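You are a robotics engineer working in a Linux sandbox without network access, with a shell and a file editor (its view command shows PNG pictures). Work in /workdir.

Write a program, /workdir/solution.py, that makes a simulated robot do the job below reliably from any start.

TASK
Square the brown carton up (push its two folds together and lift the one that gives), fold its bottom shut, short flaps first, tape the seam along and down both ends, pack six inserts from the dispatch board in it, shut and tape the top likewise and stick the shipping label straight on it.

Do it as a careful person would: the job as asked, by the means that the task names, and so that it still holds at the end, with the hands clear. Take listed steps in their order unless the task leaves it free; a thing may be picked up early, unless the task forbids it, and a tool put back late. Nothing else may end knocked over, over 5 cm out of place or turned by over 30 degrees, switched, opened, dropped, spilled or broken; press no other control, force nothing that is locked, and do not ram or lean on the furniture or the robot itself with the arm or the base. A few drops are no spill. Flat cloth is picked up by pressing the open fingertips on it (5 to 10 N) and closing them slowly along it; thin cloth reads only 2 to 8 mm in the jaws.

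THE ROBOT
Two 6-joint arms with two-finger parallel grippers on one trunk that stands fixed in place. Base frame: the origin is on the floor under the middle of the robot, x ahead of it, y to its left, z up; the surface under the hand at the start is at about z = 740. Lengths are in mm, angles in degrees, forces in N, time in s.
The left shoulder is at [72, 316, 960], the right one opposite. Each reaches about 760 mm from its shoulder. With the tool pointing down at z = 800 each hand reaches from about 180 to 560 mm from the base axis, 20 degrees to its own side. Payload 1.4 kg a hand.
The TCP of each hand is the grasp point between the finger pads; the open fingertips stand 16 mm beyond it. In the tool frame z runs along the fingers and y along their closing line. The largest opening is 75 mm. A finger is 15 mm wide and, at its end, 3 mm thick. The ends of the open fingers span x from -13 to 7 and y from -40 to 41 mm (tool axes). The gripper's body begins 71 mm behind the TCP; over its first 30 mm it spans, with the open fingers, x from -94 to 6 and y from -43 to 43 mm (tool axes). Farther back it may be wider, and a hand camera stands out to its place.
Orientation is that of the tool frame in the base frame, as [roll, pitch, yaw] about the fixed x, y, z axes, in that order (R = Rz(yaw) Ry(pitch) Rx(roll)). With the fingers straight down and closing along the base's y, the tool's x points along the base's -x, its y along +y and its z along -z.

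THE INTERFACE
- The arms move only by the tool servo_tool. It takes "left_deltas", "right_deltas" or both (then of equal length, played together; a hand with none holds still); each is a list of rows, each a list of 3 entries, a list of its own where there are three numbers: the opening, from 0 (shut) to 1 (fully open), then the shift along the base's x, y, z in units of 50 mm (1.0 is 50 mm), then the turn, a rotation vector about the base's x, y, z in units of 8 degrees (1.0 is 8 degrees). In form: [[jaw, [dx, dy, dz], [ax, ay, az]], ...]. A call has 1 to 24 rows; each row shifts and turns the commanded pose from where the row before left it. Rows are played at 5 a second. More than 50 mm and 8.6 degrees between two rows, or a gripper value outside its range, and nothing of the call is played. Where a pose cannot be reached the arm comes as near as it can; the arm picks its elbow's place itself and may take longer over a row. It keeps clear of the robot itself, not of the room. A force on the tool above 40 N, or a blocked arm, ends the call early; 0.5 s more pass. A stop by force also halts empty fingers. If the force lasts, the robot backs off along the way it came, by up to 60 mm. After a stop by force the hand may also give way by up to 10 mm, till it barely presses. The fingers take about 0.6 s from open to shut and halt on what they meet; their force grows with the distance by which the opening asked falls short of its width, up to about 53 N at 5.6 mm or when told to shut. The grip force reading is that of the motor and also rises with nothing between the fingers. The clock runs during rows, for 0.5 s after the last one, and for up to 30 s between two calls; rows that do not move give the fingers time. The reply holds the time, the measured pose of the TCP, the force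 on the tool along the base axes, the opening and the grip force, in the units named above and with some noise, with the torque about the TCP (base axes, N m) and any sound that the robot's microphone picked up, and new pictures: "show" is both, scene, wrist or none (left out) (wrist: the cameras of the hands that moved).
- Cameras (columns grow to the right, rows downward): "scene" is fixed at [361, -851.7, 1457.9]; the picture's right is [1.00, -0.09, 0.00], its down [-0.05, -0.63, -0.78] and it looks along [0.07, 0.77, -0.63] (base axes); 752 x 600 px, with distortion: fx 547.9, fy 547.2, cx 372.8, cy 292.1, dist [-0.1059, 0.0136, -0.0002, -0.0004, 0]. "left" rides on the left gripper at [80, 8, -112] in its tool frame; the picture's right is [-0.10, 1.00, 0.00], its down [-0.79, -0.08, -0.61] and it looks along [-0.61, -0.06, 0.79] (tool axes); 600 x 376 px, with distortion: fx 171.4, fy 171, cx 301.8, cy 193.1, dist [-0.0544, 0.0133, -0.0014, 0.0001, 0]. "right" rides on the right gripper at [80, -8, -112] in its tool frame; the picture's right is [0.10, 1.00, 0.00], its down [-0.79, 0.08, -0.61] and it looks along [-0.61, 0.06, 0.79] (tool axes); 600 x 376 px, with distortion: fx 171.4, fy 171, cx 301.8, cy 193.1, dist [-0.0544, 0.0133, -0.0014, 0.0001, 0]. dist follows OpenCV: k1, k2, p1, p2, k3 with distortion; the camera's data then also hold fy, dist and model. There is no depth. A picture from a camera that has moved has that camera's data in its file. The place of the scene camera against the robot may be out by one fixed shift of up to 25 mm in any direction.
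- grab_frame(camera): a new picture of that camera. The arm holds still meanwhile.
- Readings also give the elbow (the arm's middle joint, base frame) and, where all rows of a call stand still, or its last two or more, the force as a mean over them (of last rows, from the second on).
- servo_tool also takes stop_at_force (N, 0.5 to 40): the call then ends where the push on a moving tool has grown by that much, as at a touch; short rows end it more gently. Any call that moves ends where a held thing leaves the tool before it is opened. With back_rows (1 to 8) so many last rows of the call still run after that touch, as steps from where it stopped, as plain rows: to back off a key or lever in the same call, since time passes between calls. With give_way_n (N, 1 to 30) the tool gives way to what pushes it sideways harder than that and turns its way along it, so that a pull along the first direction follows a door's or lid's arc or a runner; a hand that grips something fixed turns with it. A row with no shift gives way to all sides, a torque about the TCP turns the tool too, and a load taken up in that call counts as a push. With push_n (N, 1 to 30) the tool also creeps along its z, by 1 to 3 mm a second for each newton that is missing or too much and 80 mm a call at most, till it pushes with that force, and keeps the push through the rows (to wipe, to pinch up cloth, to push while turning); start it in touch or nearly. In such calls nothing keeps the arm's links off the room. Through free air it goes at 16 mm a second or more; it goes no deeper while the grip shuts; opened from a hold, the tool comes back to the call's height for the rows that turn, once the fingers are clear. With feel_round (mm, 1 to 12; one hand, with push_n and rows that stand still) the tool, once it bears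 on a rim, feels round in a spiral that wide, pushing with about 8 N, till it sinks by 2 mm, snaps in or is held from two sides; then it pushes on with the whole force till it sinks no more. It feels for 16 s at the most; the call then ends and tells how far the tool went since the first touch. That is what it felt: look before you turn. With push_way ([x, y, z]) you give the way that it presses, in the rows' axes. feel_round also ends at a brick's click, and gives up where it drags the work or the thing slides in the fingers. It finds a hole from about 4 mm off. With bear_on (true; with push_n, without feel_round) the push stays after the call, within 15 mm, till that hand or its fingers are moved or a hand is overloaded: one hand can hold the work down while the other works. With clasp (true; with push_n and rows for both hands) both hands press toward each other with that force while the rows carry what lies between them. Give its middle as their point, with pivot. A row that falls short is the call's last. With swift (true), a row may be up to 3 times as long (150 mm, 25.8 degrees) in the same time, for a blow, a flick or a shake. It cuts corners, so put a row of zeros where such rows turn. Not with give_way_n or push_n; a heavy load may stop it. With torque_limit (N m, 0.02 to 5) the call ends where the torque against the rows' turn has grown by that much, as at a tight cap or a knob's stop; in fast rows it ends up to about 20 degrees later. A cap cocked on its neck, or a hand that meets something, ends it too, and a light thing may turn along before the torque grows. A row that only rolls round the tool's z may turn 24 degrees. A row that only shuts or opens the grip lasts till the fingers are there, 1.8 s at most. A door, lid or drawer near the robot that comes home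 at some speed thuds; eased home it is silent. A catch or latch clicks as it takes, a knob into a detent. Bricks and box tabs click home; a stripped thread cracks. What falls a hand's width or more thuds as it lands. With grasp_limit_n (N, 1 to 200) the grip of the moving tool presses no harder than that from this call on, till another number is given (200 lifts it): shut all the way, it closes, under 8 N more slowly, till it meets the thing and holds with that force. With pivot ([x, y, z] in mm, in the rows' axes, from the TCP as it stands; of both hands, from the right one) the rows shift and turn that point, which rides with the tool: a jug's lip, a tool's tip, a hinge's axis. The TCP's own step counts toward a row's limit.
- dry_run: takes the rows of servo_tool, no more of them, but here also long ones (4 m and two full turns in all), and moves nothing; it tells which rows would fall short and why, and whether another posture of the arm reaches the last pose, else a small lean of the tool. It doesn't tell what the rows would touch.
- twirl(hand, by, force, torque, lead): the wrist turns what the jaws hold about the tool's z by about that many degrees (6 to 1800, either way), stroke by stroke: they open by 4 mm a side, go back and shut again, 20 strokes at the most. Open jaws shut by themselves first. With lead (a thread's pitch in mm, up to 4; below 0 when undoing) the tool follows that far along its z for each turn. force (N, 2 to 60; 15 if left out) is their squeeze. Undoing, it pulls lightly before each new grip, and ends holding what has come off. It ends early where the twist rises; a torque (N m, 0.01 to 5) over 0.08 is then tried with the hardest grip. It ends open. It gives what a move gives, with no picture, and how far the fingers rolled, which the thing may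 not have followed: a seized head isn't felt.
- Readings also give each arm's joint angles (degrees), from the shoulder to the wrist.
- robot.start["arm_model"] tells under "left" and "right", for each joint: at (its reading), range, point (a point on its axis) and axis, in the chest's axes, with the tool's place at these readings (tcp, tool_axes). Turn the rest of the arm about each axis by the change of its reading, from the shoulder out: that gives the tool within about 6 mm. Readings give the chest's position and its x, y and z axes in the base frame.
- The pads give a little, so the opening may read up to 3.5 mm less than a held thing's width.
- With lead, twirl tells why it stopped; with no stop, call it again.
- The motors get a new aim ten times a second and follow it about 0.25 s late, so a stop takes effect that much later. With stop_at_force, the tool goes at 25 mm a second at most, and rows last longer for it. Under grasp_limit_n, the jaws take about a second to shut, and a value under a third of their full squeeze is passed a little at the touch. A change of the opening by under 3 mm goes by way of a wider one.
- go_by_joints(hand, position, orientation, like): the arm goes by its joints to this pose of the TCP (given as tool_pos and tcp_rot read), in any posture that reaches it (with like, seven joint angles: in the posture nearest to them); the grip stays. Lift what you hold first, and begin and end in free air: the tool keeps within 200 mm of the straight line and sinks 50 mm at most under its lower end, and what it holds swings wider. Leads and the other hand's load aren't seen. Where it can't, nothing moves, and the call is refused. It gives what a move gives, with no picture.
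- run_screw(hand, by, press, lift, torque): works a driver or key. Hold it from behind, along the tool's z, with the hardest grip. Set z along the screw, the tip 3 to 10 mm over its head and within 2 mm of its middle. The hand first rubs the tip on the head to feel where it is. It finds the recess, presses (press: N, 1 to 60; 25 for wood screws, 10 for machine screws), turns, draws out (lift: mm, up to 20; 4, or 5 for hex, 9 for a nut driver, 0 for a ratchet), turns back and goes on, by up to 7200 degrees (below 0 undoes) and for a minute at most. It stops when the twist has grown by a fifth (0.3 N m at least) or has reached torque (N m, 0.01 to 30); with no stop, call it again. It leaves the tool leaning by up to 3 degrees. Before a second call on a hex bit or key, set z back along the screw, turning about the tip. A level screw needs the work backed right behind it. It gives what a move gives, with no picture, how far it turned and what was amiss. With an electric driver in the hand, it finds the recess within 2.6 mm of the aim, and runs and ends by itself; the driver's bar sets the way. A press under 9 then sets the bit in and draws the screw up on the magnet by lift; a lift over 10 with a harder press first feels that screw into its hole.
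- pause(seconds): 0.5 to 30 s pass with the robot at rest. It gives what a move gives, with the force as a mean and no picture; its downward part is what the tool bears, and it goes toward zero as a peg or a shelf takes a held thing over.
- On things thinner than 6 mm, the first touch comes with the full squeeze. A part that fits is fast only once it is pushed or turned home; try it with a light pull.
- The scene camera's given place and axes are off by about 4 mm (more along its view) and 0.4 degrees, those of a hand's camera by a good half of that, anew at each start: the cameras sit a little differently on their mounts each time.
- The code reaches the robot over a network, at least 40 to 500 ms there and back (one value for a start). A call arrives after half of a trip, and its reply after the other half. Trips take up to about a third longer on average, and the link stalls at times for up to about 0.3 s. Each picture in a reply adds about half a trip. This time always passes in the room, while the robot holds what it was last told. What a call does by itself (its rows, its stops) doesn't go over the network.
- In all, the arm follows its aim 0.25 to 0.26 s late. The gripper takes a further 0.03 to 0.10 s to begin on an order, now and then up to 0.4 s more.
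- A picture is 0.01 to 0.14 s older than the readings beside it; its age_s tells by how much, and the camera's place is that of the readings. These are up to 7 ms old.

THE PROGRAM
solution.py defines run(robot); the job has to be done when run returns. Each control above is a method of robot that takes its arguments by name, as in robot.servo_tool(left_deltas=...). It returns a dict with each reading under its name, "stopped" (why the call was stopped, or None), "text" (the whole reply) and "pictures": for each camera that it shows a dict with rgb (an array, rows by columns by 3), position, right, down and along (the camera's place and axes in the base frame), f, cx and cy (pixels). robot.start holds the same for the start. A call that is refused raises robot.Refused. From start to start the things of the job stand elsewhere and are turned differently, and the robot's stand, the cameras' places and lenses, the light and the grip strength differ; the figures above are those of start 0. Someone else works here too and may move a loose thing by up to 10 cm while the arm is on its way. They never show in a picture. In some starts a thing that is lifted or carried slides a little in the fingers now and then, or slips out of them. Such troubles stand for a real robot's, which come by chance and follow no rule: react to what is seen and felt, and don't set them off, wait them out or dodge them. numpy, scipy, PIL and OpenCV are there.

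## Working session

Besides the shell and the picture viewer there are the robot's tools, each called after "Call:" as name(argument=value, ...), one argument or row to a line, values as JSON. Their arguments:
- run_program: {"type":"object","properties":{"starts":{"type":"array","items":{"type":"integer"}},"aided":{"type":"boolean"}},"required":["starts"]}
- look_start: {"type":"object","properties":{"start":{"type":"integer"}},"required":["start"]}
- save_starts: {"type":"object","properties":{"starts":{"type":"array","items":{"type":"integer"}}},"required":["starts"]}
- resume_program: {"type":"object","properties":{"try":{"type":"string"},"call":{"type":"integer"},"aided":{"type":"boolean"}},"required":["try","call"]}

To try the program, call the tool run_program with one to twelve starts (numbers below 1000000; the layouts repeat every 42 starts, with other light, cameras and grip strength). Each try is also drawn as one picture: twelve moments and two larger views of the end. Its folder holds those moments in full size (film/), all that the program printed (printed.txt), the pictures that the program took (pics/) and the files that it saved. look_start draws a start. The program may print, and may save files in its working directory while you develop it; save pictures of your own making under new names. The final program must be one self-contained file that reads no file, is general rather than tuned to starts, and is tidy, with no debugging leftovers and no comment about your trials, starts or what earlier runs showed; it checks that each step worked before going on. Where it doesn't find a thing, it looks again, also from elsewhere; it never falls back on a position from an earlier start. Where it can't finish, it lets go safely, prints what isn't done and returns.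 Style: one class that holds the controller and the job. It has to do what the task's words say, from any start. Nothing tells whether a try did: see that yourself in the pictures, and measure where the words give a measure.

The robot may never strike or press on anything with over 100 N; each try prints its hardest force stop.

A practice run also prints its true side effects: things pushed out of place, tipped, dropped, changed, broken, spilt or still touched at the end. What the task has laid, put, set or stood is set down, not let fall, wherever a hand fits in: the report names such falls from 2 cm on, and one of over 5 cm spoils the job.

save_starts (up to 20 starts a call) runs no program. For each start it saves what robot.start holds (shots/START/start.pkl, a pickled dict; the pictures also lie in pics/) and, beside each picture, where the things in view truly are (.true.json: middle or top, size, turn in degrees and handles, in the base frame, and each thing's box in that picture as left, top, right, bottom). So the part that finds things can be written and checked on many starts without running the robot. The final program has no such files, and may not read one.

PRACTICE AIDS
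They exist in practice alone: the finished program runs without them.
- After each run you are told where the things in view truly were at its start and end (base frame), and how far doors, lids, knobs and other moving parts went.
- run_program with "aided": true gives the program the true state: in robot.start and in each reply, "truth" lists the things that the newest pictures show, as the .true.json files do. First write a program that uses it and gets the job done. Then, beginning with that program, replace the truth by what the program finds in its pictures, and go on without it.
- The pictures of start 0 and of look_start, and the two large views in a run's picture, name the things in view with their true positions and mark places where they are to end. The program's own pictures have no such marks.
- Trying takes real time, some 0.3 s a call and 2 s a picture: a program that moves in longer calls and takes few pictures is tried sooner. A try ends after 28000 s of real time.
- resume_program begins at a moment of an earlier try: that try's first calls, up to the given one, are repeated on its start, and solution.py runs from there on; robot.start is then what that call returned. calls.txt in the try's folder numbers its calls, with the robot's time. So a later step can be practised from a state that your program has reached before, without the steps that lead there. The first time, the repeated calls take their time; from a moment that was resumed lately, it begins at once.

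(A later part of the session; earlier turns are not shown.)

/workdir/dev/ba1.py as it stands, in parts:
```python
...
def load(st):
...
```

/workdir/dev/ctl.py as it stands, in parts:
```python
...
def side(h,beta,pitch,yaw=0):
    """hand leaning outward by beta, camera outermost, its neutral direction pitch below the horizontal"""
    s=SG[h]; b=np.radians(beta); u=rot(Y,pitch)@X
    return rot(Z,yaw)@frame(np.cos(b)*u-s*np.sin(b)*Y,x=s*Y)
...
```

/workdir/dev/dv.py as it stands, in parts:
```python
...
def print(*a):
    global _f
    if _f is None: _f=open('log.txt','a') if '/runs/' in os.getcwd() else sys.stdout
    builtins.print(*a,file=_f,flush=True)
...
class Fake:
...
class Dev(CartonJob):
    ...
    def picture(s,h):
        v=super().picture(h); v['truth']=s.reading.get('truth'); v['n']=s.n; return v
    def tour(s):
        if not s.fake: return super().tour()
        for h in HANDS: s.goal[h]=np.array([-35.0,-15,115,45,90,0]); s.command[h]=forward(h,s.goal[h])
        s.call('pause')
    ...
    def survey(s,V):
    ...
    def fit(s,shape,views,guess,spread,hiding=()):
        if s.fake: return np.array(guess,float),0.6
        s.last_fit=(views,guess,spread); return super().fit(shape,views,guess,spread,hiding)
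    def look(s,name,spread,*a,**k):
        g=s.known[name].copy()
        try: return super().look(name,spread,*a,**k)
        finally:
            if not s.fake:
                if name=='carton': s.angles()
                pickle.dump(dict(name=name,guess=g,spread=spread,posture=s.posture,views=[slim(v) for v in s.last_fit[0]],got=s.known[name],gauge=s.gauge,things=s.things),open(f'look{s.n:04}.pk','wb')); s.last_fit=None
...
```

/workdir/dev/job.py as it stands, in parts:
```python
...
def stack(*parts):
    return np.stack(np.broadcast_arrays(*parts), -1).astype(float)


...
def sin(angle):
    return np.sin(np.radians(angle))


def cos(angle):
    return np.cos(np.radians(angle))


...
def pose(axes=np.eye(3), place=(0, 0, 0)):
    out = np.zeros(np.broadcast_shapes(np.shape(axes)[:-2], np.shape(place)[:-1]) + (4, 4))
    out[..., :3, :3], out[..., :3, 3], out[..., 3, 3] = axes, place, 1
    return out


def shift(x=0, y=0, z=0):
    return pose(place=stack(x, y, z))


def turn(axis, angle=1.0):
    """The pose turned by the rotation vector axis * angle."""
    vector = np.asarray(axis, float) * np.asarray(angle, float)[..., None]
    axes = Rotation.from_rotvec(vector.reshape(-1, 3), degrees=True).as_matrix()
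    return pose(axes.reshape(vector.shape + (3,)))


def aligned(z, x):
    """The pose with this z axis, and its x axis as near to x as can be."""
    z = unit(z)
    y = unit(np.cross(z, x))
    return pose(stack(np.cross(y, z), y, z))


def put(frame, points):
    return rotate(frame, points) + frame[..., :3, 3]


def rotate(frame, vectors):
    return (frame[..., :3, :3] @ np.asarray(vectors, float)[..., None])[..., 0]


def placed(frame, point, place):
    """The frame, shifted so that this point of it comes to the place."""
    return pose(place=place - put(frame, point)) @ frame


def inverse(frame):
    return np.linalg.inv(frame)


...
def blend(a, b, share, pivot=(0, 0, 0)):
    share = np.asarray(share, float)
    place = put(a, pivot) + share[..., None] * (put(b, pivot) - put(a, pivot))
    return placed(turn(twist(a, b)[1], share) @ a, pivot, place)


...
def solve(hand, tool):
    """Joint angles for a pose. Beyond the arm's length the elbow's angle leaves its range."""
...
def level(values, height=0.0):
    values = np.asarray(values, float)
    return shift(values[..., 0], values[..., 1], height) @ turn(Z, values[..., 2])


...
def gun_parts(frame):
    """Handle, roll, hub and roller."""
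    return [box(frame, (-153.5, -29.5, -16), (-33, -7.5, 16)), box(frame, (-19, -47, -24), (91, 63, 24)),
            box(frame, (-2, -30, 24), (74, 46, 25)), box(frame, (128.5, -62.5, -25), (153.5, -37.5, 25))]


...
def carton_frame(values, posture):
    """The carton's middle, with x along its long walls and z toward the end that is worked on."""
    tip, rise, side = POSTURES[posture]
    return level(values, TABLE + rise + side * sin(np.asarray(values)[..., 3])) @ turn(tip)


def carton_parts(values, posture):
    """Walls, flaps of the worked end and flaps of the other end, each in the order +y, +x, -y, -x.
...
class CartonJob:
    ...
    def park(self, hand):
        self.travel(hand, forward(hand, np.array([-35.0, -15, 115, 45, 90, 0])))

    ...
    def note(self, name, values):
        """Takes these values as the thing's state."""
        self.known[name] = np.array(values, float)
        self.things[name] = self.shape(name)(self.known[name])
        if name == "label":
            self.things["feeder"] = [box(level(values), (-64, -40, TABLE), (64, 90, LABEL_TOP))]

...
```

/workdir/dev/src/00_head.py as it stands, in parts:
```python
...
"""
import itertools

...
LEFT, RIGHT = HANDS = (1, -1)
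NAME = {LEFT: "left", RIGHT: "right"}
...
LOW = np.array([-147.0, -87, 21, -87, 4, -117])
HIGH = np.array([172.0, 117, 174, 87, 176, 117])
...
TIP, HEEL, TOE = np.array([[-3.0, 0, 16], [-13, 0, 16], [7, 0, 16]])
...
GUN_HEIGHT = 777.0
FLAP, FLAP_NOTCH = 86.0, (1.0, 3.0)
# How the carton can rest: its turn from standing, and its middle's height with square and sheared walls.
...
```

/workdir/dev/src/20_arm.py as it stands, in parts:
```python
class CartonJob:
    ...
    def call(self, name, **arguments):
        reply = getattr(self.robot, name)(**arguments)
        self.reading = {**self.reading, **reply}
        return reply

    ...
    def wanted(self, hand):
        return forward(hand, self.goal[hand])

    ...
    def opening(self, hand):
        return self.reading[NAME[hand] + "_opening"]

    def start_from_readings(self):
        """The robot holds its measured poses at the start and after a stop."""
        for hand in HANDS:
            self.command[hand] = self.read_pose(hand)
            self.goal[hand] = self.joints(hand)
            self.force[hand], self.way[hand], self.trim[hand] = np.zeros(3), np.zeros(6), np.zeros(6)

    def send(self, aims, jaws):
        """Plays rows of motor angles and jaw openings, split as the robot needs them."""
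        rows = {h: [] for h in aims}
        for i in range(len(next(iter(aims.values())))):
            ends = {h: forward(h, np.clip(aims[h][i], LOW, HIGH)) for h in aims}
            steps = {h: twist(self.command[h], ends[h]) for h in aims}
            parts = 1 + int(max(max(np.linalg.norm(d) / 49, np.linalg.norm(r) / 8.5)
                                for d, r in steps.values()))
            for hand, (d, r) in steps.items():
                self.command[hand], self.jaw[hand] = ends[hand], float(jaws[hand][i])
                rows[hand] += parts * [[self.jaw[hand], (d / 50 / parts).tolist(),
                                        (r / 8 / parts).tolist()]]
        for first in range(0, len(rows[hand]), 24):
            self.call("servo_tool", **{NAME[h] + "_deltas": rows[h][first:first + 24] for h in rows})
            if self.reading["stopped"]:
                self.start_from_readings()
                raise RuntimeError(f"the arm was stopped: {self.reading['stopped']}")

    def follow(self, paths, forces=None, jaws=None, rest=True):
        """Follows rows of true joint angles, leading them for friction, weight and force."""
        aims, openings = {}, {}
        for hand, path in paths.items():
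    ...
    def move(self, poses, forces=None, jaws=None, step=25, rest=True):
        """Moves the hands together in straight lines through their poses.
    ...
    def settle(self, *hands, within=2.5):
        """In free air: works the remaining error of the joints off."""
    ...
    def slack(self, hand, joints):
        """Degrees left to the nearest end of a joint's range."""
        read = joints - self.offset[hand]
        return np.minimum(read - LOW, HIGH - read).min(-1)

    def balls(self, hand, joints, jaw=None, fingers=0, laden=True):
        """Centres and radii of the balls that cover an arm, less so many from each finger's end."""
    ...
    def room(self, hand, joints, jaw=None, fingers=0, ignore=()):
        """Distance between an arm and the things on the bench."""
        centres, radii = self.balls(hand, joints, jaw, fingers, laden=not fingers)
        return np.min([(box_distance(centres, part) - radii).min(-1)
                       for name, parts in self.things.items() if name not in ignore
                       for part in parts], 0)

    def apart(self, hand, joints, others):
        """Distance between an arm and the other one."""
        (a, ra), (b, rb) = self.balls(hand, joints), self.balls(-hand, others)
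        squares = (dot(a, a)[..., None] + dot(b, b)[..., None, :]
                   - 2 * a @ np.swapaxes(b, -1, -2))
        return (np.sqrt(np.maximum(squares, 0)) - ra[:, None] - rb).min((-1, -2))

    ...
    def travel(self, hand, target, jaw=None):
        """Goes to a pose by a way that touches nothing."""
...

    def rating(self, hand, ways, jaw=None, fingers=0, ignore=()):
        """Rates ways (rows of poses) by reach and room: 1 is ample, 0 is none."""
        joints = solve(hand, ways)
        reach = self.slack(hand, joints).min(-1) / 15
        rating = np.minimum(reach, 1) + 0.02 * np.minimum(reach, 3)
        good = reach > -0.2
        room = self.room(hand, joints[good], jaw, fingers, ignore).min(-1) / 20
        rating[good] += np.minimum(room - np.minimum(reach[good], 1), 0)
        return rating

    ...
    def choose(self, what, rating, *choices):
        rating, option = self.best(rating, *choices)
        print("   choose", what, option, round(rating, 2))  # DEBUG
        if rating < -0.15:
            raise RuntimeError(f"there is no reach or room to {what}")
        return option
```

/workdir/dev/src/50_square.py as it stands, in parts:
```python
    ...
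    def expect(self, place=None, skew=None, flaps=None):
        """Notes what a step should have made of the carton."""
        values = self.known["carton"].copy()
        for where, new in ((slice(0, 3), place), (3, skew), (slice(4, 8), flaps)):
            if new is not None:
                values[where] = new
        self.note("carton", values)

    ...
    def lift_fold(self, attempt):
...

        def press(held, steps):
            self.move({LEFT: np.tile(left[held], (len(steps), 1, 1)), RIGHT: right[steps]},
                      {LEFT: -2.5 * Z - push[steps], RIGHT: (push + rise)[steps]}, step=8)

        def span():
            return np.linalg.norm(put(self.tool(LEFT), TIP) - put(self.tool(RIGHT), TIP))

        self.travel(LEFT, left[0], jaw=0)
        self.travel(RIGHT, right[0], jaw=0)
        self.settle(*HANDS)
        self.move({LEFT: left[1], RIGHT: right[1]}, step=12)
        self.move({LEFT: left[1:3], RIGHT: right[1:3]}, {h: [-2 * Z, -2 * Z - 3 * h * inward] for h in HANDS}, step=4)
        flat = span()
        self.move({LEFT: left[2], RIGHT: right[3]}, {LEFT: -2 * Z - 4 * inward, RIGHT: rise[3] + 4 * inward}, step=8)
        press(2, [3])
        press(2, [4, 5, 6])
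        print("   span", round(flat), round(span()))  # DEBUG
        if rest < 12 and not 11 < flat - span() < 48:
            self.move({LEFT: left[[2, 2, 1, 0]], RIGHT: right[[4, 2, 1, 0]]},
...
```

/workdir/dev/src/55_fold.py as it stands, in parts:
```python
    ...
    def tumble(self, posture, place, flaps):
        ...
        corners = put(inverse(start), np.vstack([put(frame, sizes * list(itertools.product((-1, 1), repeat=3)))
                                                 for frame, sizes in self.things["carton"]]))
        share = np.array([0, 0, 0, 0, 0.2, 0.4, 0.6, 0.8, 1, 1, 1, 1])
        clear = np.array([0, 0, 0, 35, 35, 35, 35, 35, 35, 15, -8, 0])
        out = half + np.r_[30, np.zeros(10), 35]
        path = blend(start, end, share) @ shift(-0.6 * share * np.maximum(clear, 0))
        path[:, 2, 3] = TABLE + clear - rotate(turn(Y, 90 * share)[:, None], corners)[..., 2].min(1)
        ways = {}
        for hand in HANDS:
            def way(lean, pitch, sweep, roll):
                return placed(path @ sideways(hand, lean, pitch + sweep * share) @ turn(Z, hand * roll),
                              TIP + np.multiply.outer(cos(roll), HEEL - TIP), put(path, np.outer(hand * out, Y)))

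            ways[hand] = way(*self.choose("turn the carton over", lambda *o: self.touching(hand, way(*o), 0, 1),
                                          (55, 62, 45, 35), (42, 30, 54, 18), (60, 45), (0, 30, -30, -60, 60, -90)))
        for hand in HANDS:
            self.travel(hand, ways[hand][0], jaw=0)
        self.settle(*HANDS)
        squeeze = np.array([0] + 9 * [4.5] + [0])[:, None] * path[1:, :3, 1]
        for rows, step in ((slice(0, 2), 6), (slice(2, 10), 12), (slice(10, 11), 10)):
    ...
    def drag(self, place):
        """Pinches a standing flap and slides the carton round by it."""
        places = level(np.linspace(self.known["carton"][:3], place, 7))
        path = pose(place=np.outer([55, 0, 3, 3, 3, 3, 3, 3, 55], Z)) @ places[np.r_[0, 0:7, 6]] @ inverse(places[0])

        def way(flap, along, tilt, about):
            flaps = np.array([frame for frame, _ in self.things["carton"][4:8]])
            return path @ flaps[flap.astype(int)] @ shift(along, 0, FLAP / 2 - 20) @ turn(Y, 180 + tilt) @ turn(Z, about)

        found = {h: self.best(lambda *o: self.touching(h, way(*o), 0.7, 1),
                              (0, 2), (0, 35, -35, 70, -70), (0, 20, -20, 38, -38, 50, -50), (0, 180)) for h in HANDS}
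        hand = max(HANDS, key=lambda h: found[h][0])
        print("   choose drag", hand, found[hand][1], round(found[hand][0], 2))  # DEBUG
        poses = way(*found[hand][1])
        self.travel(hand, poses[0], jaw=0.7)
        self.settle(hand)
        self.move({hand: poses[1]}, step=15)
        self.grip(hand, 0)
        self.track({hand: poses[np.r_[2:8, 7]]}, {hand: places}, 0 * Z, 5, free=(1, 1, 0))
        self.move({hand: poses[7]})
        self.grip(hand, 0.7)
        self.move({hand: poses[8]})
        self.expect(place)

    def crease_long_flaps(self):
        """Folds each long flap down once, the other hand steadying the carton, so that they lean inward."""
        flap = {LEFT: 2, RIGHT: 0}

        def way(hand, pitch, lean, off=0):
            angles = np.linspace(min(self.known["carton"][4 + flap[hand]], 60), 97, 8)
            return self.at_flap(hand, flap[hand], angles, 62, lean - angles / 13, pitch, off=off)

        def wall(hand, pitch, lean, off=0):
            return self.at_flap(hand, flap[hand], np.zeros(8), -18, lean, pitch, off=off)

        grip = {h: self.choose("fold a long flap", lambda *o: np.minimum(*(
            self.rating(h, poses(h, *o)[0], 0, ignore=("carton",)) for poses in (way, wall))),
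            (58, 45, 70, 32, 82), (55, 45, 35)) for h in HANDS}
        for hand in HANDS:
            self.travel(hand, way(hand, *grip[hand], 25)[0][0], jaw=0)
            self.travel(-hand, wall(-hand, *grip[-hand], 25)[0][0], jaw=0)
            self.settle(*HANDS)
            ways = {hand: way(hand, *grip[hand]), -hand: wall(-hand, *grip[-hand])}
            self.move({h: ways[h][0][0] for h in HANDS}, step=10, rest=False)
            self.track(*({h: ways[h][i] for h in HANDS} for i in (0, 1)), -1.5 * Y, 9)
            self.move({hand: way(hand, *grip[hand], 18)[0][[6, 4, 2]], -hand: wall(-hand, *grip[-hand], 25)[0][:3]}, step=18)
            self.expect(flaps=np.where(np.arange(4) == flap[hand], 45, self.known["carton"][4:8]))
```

View /tmp/m.png

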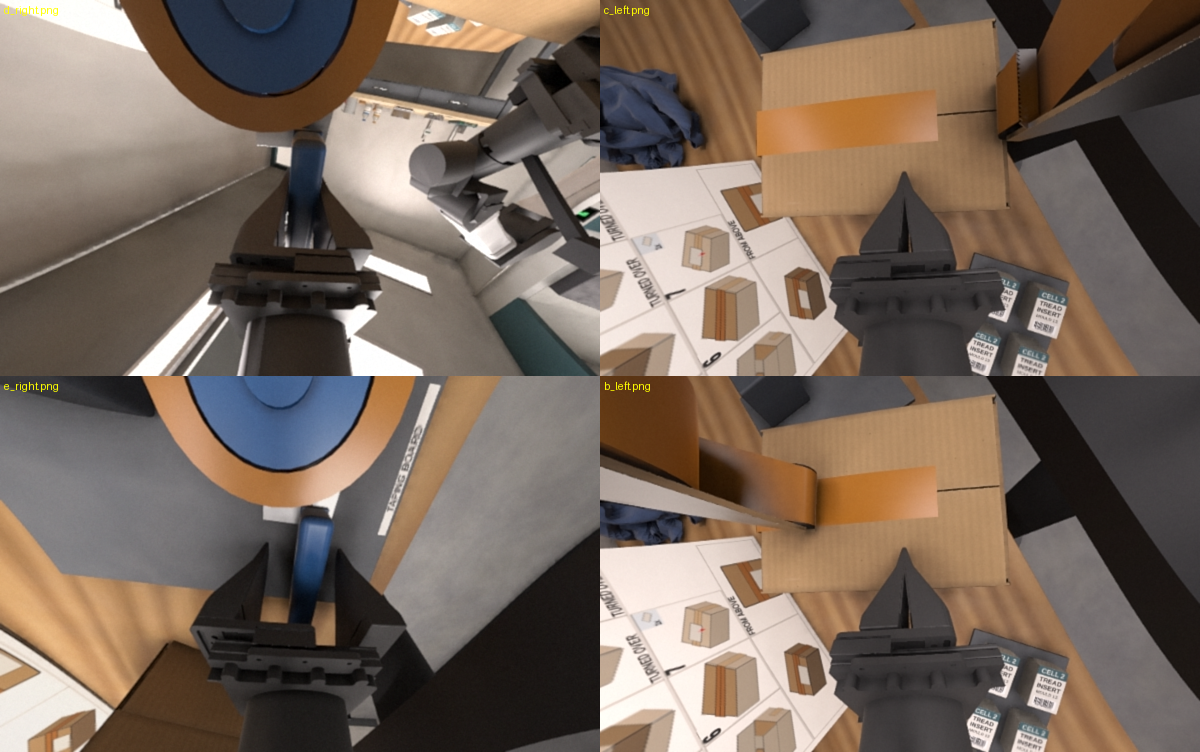

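```bash
cd /workdir; python3 - <<'E'
p='dev/src/20_arm.py'; s=open(p).read()
s=s.replace('''                raise RuntimeError(f"the arm was stopped: {self.reading['stopped']}")
''','''                raise RuntimeError(f"the arm was stopped: {self.reading['stopped']}")
            if "approached as far as" in self.reading["text"]:
                self.recover()
                raise RuntimeError("the arm fell short of its way")
''')
s=s.replace('''    def send(self, aims, jaws):''','''    def recover(self):
        """After rows that were not played, makes the measured poses the commanded ones."""
        self.start_from_readings()
        for hand, tool in self.command.items():
            with contextlib.suppress(self.robot.Refused):
                self.call("go_by_joints", hand=NAME[hand], position=tool[:3, 3].tolist(),
                          orientation=Rotation.from_matrix(tool[:3, :3]).as_euler("xyz", degrees=True).tolist())

    def send(self, aims, jaws):''')
s=s.replace('''    def rating(self, hand, ways,''','''    def approach(self, ways, jaws=None):
        """Brings hands to the first poses of their ways. A hand that would be in the way is parked."""
        for turn_number, (hand, way) in enumerate(ways.items()):
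            joints = solve(hand, way[:1] if -hand in ways else way)
            if not turn_number and self.apart(hand, joints, self.goal[-hand]).min() < 35:
                self.park(-hand)
            self.travel(hand, way[0], None if self.load[hand] else (jaws or {}).get(hand, 0))
        self.settle(*ways)

    def rating(self, hand, ways,''')
open(p,'w').write(s)
p='dev/src/00_head.py'; s=open(p).read()
s=s.replace('import itertools','import contextlib\nimport itertools')
s=s.replace('''FLAP, FLAP_NOTCH''','''# The tape gun in its own frame: roller, weight, centre of gravity, and balls that cover it.
ROLLER, GUN_WEIGHT, GUN_BALANCE = np.array([141.0, -50, 0]), 3.5, np.array([20.0, 0, 0])
GUN_BALLS = np.array([(x, -18.5, 0, 19) for x in (-138, -105, -30)] + [(105, -25, 0, 25), (141, -50, -12, 14), (141, -50, 12, 14)]
                     + [(36 + x, 8 + y, 0, 27) for x, y in ((31, 0), (15, 27), (-15, 27), (-31, 0), (-15, -27), (15, -27))])
FLAP, FLAP_NOTCH''')
open(p,'w').write(s)
p='dev/src/50_square.py'; s=open(p).read()
s=s.replace('''        for hand in HANDS:
            self.travel(hand, shift(z=50) @ ways[hand][0], jaw=0)
''','''        self.approach({h: shift(z=50) @ ways[h] for h in HANDS})
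''')
s=s.replace('''        self.travel(LEFT, left[0], jaw=0)
        self.travel(RIGHT, right[0], jaw=0)
        self.settle(*HANDS)
''','''        self.approach({LEFT: left, RIGHT: right})
''').replace('''        self.travel(LEFT, left[0], jaw=0)
        self.travel(RIGHT, right[0], jaw=0.66)
        self.settle(*HANDS)
''','''        self.approach({LEFT: left, RIGHT: right}, {RIGHT: 0.66})
''')
open(p,'w').write(s)
p='dev/src/55_fold.py'; s=open(p).read()
s=s.replace('''        for hand in HANDS:
            self.travel(hand, ways[hand][0], jaw=0)
        self.settle(*HANDS)
''','''        self.approach(ways)
''').replace('''        for hand in HANDS:
            self.travel(hand, way(hand, pitch[hand], 30)[0][0], jaw=0)
        self.settle(*HANDS)
''','''        self.approach({h: way(h, pitch[h], 30)[0] for h in HANDS})
''').replace('''        self.travel(hand, poses[0], jaw=0.7)
        self.settle(hand)
''','''        self.approach({hand: poses}, {hand: 0.7})
''').replace('''            self.travel(hand, way(hand, *grip[hand], 25)[0][0], jaw=0)
            self.travel(-hand, wall(-hand, *grip[-hand], 25)[0][0], jaw=0)
            self.settle(*HANDS)
''','''            self.approach({hand: way(hand, *grip[hand], 25)[0], -hand: wall(-hand, *grip[-hand], 25)[0]})
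''')
open(p,'w').write(s)
E
cat > dev/src/60_tape.py <<'E'

    # ---------------------------------------------------------------- picking up and putting down

    def pick(self, hand, name, height, grasp, jaw, widths, retreat=(0, 0, 70)):
        """Takes a thing by a grasp in its own frame, after a last look at it from close by."""
        for _ in range(4):
            before = self.known[name]
            tool = level(before, height) @ grasp
            above = pose(place=rotate(level(before), retreat)) @ tool
            self.approach({hand: np.array([above, tool])}, {hand: jaw})
            values = self.look(name, (15, 15, 6), (hand,), [self.picture(hand)])
            if np.linalg.norm(values[:2] - before[:2]) > 12 or self.jaw[hand] != jaw:
                continue
            tool = level(values, height) @ grasp
            self.move({hand: [blend(above, tool, 0.5), tool]}, step=12)
            self.settle(hand, within=2)
            self.grip(hand, 0)
            if widths[0] < self.opening(hand) < widths[1]:
                del self.things[name]
                return above
            self.grip(hand, jaw)
            self.move({hand: above})
        raise RuntimeError(f"the {name} cannot be taken")

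    def carry(self, hand, frame, weight, centre, balls, point):
        """Notes what the hand holds: its frame in the tool's, and its weight, balls and working point."""
        self.held[hand], self.point[hand] = frame, put(frame, point)
        self.load[hand] = weight, put(frame, centre), np.column_stack([put(frame, balls[:, :3]), balls[:, 3]])

    def release(self, hand, jaw):
        self.load[hand], self.point[hand] = None, TIP
        self.move({hand: self.wanted(hand)})
        self.grip(hand, jaw)

    def take_gun(self, tilt, about):
        grasp = shift(-58, -18.5, -4) @ turn(Y, 180 - tilt) @ turn(Z, about)
        above = self.pick(RIGHT, "gun", GUN_HEIGHT, grasp, 0.8, (16, 26))
        self.carry(RIGHT, inverse(grasp), GUN_WEIGHT, GUN_BALANCE, GUN_BALLS, ROLLER)
        self.move({RIGHT: [self.wanted(RIGHT), shift(z=40) @ above]}, step=15)

    def check_gun(self):
        """Sees how the gun sits between the fingers."""
        view = self.picture(RIGHT)
        grip = view["pose"] @ inverse(self.mount[RIGHT])

        def slipped(values):
            return shift(values[..., 0], values[..., 1], values[..., 2]) @ turn(values[..., 3:]) @ self.held[RIGHT]

        values, found = self.fit(lambda v: gun_parts(grip @ slipped(v))[:3], [view], np.zeros(6), (12, 1.5, 8, 2, 10, 1))
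        print("   in hand", values, round(found, 2), put(slipped(values), ROLLER) - self.point[RIGHT])  # DEBUG
        if self.opening(RIGHT) < 12:
            raise RuntimeError("the tape gun has left the hand")
        self.carry(RIGHT, slipped(values), GUN_WEIGHT, GUN_BALANCE, GUN_BALLS, ROLLER)

    def lay_gun(self, place):
        tool = level(place, GUN_HEIGHT) @ inverse(self.held[RIGHT])
        self.approach({RIGHT: np.array([shift(z=70) @ tool, tool])})
        self.move({RIGHT: shift(z=15) @ tool}, step=12)
        self.settle(RIGHT)
        self.move({RIGHT: tool}, step=5)
        self.release(RIGHT, 0.8)
        self.move({RIGHT: shift(z=75) @ tool})
        self.note("gun", place)

    def gun_rest(self):
        """Where the gun lies across its board, so that the hand can take it from either side."""
        board = self.known["taping board"]
        return np.r_[put(level(board), (-8, -68, 0))[:2], board[2]]

    # ---------------------------------------------------------------- taping

    def rolling(self, carton, along, up, slope, across=0):
        """Poses of the hand with the gun's roller at these places of the carton and its handle rising by slope."""
        gun = carton @ aligned(Y, stack(-cos(slope), 0, -sin(slope)))
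        return placed(gun, ROLLER, put(carton, stack(along, across, up))) @ inverse(self.held[RIGHT])

    def hold_flap(self):
        """The left hand folds the left long flap down and bears on it, which also keeps the carton in place."""
        values = np.tile(self.known["carton"], (4, 1))
        values[:, 6] = np.interp(range(4), (1, 3), (values[0, 6], 90))
        carton, flap = carton_frame(values[0], self.posture), carton_parts(values, self.posture)[6][0]

        def way(along, slope, about):
            tool = carton @ turn(Z, about) @ aligned(stack(0, cos(slope), -sin(slope)), Z)
            return placed(tool, HEEL, put(flap, stack(-along, 2, -6)) + np.outer((45, 0, 0, 0), Z))

        poses = way(*self.choose("hold the flap", lambda *o: self.rating(LEFT, way(*o), 0, ignore=("carton",)),
                                 (10, 35, -15, 60), (50, 54), (0, -12, 12, -25, 25)))
        self.travel(LEFT, poses[0], jaw=0)
        self.settle(LEFT)
        self.move({LEFT: poses[1:]}, {LEFT: np.outer((0, -7, -13), Z)}, step=8)
        self.expect(flaps=values[-1, 4:8])
E
sed -i 's/        self.load = {h: None for h in HANDS}.*/&\n        self.held = {}  # the frame of a held thing in the tool'"'"'s/' dev/src/20_arm.py; bash dev/build
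cat > /tmp/t.py <<'E'
import sys,io; sys.path.insert(0,'/workdir/dev')
import dv; from dv import *
P=builtins.print
c=Dev(Fake(0)); c.tour(); c.survey(0); P(c.known['taping board'],c.gun_rest()); c.posture='on flaps'; c.note('carton',np.r_[435,-52,155,90,50,90,50,90,0,0,0,0])
c.take_gun(25,0); c.lay_gun(c.gun_rest()); c.take_gun(10,180)
S=np.array([(-160,15,92),(-136,45,92),(-125,90,82),(-60,65,72),(0,65,62),(112,65,45),(150,80,42),(136,40,38),(155,15,38)],float)
for post in('on flaps','upright'):
  for psi in (135,145,155,165):
    P(post,psi)
    for x in (470,440,410,380):
        o=''
        for y in (40,0,-40,-80,-120):
            w=c.rolling(carton_frame(np.array([x,y,psi,90.]),post),*S.T); q=solve(RIGHT,w); sl=c.slack(RIGHT,q); i=sl.argmin()
            o+=f' {sl.min():4.0f}@{i}j{np.minimum(q-LOW,HIGH-q)[i].argmin()+1} r{c.room(RIGHT,q,0.3,0,("carton","table edge")).min():3.0f}'
        P('  ',x,o)
E
python3 /tmp/t.py
```

```text
[ 435.2 -422.3  -86. ] [ 366.8 -419.1  -86. ]
   look gun [ 434.4 -353.2    6. ] 0.6
   look gun [ 434.4 -353.2    6. ] 0.6
   look gun [ 434.4 -353.2    6. ] 0.6
   look gun [ 434.4 -353.2    6. ] 0.6Traceback (most recent call last):
  File "/tmp/t.py", line 5, in <module>
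    c.take_gun(25,0); c.lay_gun(c.gun_rest()); c.take_gun(10,180)
    ~~~~~~~~~~^^^^^^
  File "/workdir/dev/job.py", line 1237, in take_gun
    above = self.pick(RIGHT, "gun", GUN_HEIGHT, grasp, 0.8, (16, 26))
  File "/workdir/dev/job.py", line 1223, in pick
    raise RuntimeError(f"the {name} cannot be taken")
RuntimeError: the gun cannot be taken
```

```bash
cd /workdir; ls; ls dev dev/src; wc -l dev/src/*.py dev/dv.py; cat dev/src/00_head.py dev/src/10_geo.py dev/src/15_shapes.py
```

```text
dev
pics
runs
shots
solution.py
start0
dev:
__pycache__
all.py
ba1.py
ba2.py
ba3.py
ba4.py
ba5.py
body.py
build
conv.py
ctl.py
dv.py
fake
fastik.py
geo.py
id1.py
id2.py
job.py
kin.py
lay.py
lay2.py
layouts.pk
lg
mklay.py
mont.py
seelook.py
src
survey0.pk
survey1.pk
survey2.pk
survey3.pk
survey4.pk
survey5.pk
survey6.pk
t_cal.py
t_cal2.py
t_cal3.py
t_fit.py
t_leaf.py
t_mos.py
t_sur.py
views.pk
vis.py

dev/src:
00_head.py
10_geo.py
15_shapes.py
20_arm.py
30_cam.py
40_fit.py
50_square.py
55_fold.py
60_tape.py
99_end.py
   50 dev/src/00_head.py
  156 dev/src/10_geo.py
   89 dev/src/15_shapes.py
  297 dev/src/20_arm.py
  182 dev/src/30_cam.py
  149 dev/src/40_fit.py
  168 dev/src/50_square.py
  109 dev/src/55_fold.py
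   92 dev/src/60_tape.py
    4 dev/src/99_end.py
  126 dev/dv.py
 1422 total
"""Squares up, tapes, packs, shuts and labels a carton with two soft arms.

Lengths are in mm, angles in degrees and forces in N. A pose is a 4 x 4 matrix in the base
frame. A hand is LEFT or RIGHT, which is also the sign of y on its side.
"""
import contextlib
import itertools

import cv2
import numpy as np
from scipy.sparse.csgraph import dijkstra
from scipy.spatial.transform import Rotation

LEFT, RIGHT = HANDS = (1, -1)
NAME = {LEFT: "left", RIGHT: "right"}
X, Y, Z = np.eye(3)

# The arms: link lengths, joint ranges, and how the soft joints behave.
SHOULDER, UPPER_ARM, FOREARM, WRIST_LINK, ELBOW_BEND = 20.0, 264.0, 252.2, 74.1, 13.77
WRIST = np.array([-44.0, 0, -166.2])
LOW = np.array([-147.0, -87, 21, -87, 4, -117])
HIGH = np.array([172.0, 117, 174, 87, 176, 117])
STIFFNESS = np.array([80.0, 80, 80, 10, 10, 10])  # N m per radian
FRICTION = np.array([0.35, 0.95, 0.95, 0.9, 1.05, 0.9])  # how far a joint trails its aim
FLEX = np.array([0.1, 0.03, 0.04, 0.08, 0.11, 0.12])  # unread yield per degree of that trail

# Points of the shut fingers' end, and balls (x, y, z, radius) that cover the hand.
TIP, HEEL, TOE = np.array([[-3.0, 0, 16], [-13, 0, 16], [7, 0, 16]])
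FINGER = np.array([(-8, 1, 12, 4), (2, 1, 12, 4), (-13, 2, 0, 6), (0, 2, 0, 6), (-22, 3, -16, 8),
                   (-3, 5, -16, 9), (-38, 5, -34, 10), (-6, 8, -35, 12), (-72, 6, -58, 11),
                   (-42, 9, -55, 14), (-8, 12, -57, 15)], float)
PALM = np.array([(x, y, -86, 21) for x in (-76, -44, -12) for y in (-25, 25)]
                + [(-44, 0, -120, 35), (-44, 0, -160, 38), (-44, 0, -195, 32), (15, 0, -115, 11),
                   (38, 0, -115, 11), (60, 0, -115, 12), (86, 0, -119, 24)], float)

TABLE = 740.0
BOARD_TOP = 748.0
INSERT_TOP = 782.0
LABEL_TOP = 823.0
GUN_HEIGHT = 777.0
# The tape gun in its own frame: roller, weight, centre of gravity, and balls that cover it.
ROLLER, GUN_WEIGHT, GUN_BALANCE = np.array([141.0, -50, 0]), 3.5, np.array([20.0, 0, 0])
GUN_BALLS = np.array([(x, -18.5, 0, 19) for x in (-138, -105, -30)] + [(105, -25, 0, 25), (141, -50, -12, 14), (141, -50, 12, 14)]
                     + [(36 + x, 8 + y, 0, 27) for x, y in ((31, 0), (15, 27), (-15, 27), (-31, 0), (-15, -27), (15, -27))])
FLAP, FLAP_NOTCH = 86.0, (1.0, 3.0)
# How the carton can rest: its turn from standing, and its middle's height with square and sheared walls.
POSTURES = {"lying": (-90 * X, 3.7, 85), "on flaps": (0 * X, 137, 0), "on end": (90 * Y, 3.7, 120),
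            "upright": (0 * X, 53, 0)}
INSERTS = [f"insert {number}" for number in range(1, 7)]
SURE = 0.4  # the share of its edges that shows a thing to be there


def unit(v):
    v = np.asarray(v, float)
    return v / (np.linalg.norm(v, axis=-1, keepdims=True) + 1e-12)


def stack(*parts):
    return np.stack(np.broadcast_arrays(*parts), -1).astype(float)


def dot(a, b):
    return (a * b).sum(-1)


def sin(angle):
    return np.sin(np.radians(angle))


def cos(angle):
    return np.cos(np.radians(angle))


def heading(v):
    return np.degrees(np.arctan2(v[..., 1], v[..., 0]))


def wrap(angle, period=360):
    return (angle + period / 2) % period - period / 2


def pose(axes=np.eye(3), place=(0, 0, 0)):
    out = np.zeros(np.broadcast_shapes(np.shape(axes)[:-2], np.shape(place)[:-1]) + (4, 4))
    out[..., :3, :3], out[..., :3, 3], out[..., 3, 3] = axes, place, 1
    return out


def shift(x=0, y=0, z=0):
    return pose(place=stack(x, y, z))


def turn(axis, angle=1.0):
    """The pose turned by the rotation vector axis * angle."""
    vector = np.asarray(axis, float) * np.asarray(angle, float)[..., None]
    axes = Rotation.from_rotvec(vector.reshape(-1, 3), degrees=True).as_matrix()
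    return pose(axes.reshape(vector.shape + (3,)))


def aligned(z, x):
    """The pose with this z axis, and its x axis as near to x as can be."""
    z = unit(z)
    y = unit(np.cross(z, x))
    return pose(stack(np.cross(y, z), y, z))


def put(frame, points):
    return rotate(frame, points) + frame[..., :3, 3]


def rotate(frame, vectors):
    return (frame[..., :3, :3] @ np.asarray(vectors, float)[..., None])[..., 0]


def placed(frame, point, place):
    """The frame, shifted so that this point of it comes to the place."""
    return pose(place=place - put(frame, point)) @ frame


def inverse(frame):
    return np.linalg.inv(frame)


def twist(a, b):
    """Shift and rotation vector that lead from pose a to pose b."""
    axes = b[..., :3, :3] @ np.swapaxes(a[..., :3, :3], -1, -2)
    vector = Rotation.from_matrix(axes.reshape(-1, 3, 3)).as_rotvec(degrees=True)
    return b[..., :3, 3] - a[..., :3, 3], vector.reshape(axes.shape[:-1])


def blend(a, b, share, pivot=(0, 0, 0)):
    share = np.asarray(share, float)
    place = put(a, pivot) + share[..., None] * (put(b, pivot) - put(a, pivot))
    return placed(turn(twist(a, b)[1], share) @ a, pivot, place)


def box_distance(points, box):
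    """Signed distance from a box, which is its frame and its half sizes."""
    frame, half = box
    over = np.abs((points - frame[:3, 3]) @ frame[:3, :3]) - half
    return np.linalg.norm(np.maximum(over, 0), axis=-1) + np.minimum(over.max(-1), 0)


def box(frame, low, high):
    return frame @ pose(place=np.add(low, high) / 2), np.subtract(high, low) / 2


def chain(hand, joints):
    """The tool's pose, and the places of shoulder, elbow, forearm's end and wrist motor."""
    base, lift, elbow, pitch, swing, roll = np.moveaxis(np.asarray(joints, float), -1, 0)
    out = stack(cos(base), -hand * sin(base), 0)
    across = np.cross(Z, out)

    def along(rise):
        return cos(rise)[..., None] * out + sin(rise)[..., None] * Z

    a = np.array([60, 300 * hand, 960]) + SHOULDER * out
    b = a + UPPER_ARM * along(90 - lift)
    c = b + FOREARM * along(90 - lift - elbow + ELBOW_BEND)
    link, under = along(90 - lift - elbow - pitch), along(-lift - elbow - pitch)
    z = sin(swing)[..., None] * link - hand * cos(swing)[..., None] * across
    x = cos(roll)[..., None] * under - hand * sin(roll)[..., None] * np.cross(z, under)
    wrist = c + WRIST_LINK * link
    return placed(aligned(z, x), WRIST, wrist), (a, b, c, wrist - 66 * under)


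def nominal_mount(hand):
    return shift(79.6, 8 * hand, -112.3) @ aligned((-0.6093, -0.0595 * hand, 0.7907),
                                                   (-0.0975 * hand, 0.9952, 0))


def forward(hand, joints):
    return chain(hand, joints)[0]


def solve(hand, tool):
    """Joint angles for a pose. Beyond the arm's length the elbow's angle leaves its range."""
    wrist = put(tool, WRIST) - [60, 300 * hand, 960]
    out = unit(wrist * [1, 1, 0])
    across = np.cross(Z, out)
    x, z = tool[..., :3, 0], tool[..., :3, 2]
    link = unit(z - across * dot(z, across)[..., None])
    end = wrist - WRIST_LINK * link - SHOULDER * out
    span = np.linalg.norm(end, axis=-1)
    bend = (span ** 2 - UPPER_ARM ** 2 - FOREARM ** 2) / (2 * UPPER_ARM * FOREARM)
    bend = np.degrees(np.arccos(np.clip(bend, -1, 1)))
    rise = heading(stack(dot(end, out), end[..., 2])) + heading(
        stack(UPPER_ARM + FOREARM * cos(bend), FOREARM * sin(bend)))
    elbow = bend + ELBOW_BEND - np.maximum(span - UPPER_ARM - FOREARM, 0) / 3
    pitch = wrap(rise - bend - ELBOW_BEND - heading(stack(dot(link, out), link[..., 2])))
    swing = heading(stack(-hand * dot(z, across), dot(z, link)))
    under = np.cross(across, link)
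    roll = heading(stack(dot(under, x), -hand * dot(np.cross(under, x), z)))
    return stack(-hand * heading(out), 90 - rise, elbow, pitch, swing, roll)


def jacobian(hand, joints, point):
    """Shift of a point of the tool per degree of each joint, a row for each."""
    joints = np.asarray(joints)[..., None, :]
    return (put(forward(hand, joints + 0.01 * np.eye(6)), point)
            - put(forward(hand, joints), point)) / 0.01


def lean_for(hand, joints, point, force):
    """How far the joints' aims must lead for this point of the tool to exert the force."""
    torque = dot(jacobian(hand, joints, point), np.asarray(force, float)[..., None, :])
    return np.degrees(np.degrees(torque) / 1000 / STIFFNESS) * (1 + FLEX)


# The things of the job, each as a list of boxes. Values start with x, y and yaw, and may come in rows.

def level(values, height=0.0):
    values = np.asarray(values, float)
    return shift(values[..., 0], values[..., 1], height) @ turn(Z, values[..., 2])


def block(length, width, low, high):
    return lambda values: [box(level(values), (-length / 2, -width / 2, low), (length / 2, width / 2, high))]


def leaflet_shape(values):
    return [box(level(values, TABLE + 2) @ turn(Y, -60), (0, -210, -1), (297, 210, 1))]


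def gun_parts(frame):
    """Handle, roll, hub and roller."""
    return [box(frame, (-153.5, -29.5, -16), (-33, -7.5, 16)), box(frame, (-19, -47, -24), (91, 63, 24)),
            box(frame, (-2, -30, 24), (74, 46, 25)), box(frame, (128.5, -62.5, -25), (153.5, -37.5, 25))]


def gun_shape(values):
    return gun_parts(level(values, GUN_HEIGHT))


def carton_frame(values, posture):
    """The carton's middle, with x along its long walls and z toward the end that is worked on."""
    tip, rise, side = POSTURES[posture]
    return level(values, TABLE + rise + side * sin(np.asarray(values)[..., 3])) @ turn(tip)


def carton_parts(values, posture):
    """Walls, flaps of the worked end and flaps of the other end, each in the order +y, +x, -y, -x.

    The values go on with the angle between the walls and the eight flaps' angles.
    """
    values = np.asarray(values, float)
    frame, skew = carton_frame(values, posture), values[..., 3]
    long_wall = shift(85 * cos(skew), 85 * sin(skew) + 2)
    short_wall = shift(120) @ turn(Z, skew - 180) @ shift(0, 2)
    walls = [(frame @ turn(Z, about) @ wall, half) for about in (0, 180)
             for wall, half in ((long_wall, np.array([120, 1.8, 51])), (short_wall, np.array([85, 1.8, 47])))]
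    flaps = [box(wall @ turn(Y, 180 * end) @ shift(z=half[2]) @ turn(X, values[..., 4 + 4 * end + i]),
                 (FLAP_NOTCH[i % 2] - half[0], -1.8, 0), (half[0] - FLAP_NOTCH[i % 2], 1.8, FLAP))
             for end in (0, 1) for i, (wall, half) in enumerate(walls)]
    return walls + flaps


def balance(parts):
    """The centre of gravity of boxes of one material."""
    return np.average([frame[:3, 3] for frame, _ in parts], 0, [half.prod() for _, half in parts])


SHAPES = {"table edge": block(1, 1000, TABLE - 2, TABLE), "leaflet": leaflet_shape,
          "taping board": block(270, 330, TABLE, BOARD_TOP), "gun": gun_shape,
          "label": block(76, 114, LABEL_TOP - 1, LABEL_TOP),
          "dispatch board": block(180, 320, TABLE, BOARD_TOP),
          **dict.fromkeys(INSERTS, block(48, 72, BOARD_TOP, INSERT_TOP))}


def sideways(hand, lean, pitch):
    """A hand that points ahead and down by pitch, leans out to its side and has its camera outermost."""
    return turn(Y, pitch) @ aligned(stack(cos(lean), -hand * sin(lean), 0), hand * Y)


def outline(half):
    """Short strokes along a box's edges, as their two ends. A square box stands for a drum."""
    if half[0] == half[1]:
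        angles = np.arange(0, 360, 400 / half[0])[:, None] + np.degrees([[[0]], [[1 / half[0]]]])
        return stack(half[0] * cos(angles), half[0] * sin(angles), [-half[2], half[2]]).reshape(2, -1, 3)
    strokes = []
    for axis, a, b in itertools.product(range(3), (-1, 1), (-1, 1)):
        along = np.linspace(-half[axis], half[axis], 2 + int(half[axis] / 5))[1:-1] + [[0], [1]]
        strokes.append(np.roll(stack(along, a * half[axis - 2], b * half[axis - 1]), axis, -1))
    return np.concatenate(strokes, 1)


def hidden(points, eye, parts):
    """Which points lie behind any of these boxes."""
    out = np.zeros(len(points), bool)
    for frame, half in parts:
        half = np.maximum(half * ([0.8, 0.8, 1] if half[0] == half[1] else 1) - 0.7, 0.01)
        start = (points - frame[:3, 3]) @ frame[:3, :3]
        way = (eye - points) @ frame[:3, :3] + 1e-9
        a, b = (-half - start) / way, (half - start) / way
        out |= np.minimum(a, b).max(1).clip(0) < np.maximum(a, b).min(1).clip(None, 1)
    return out
```

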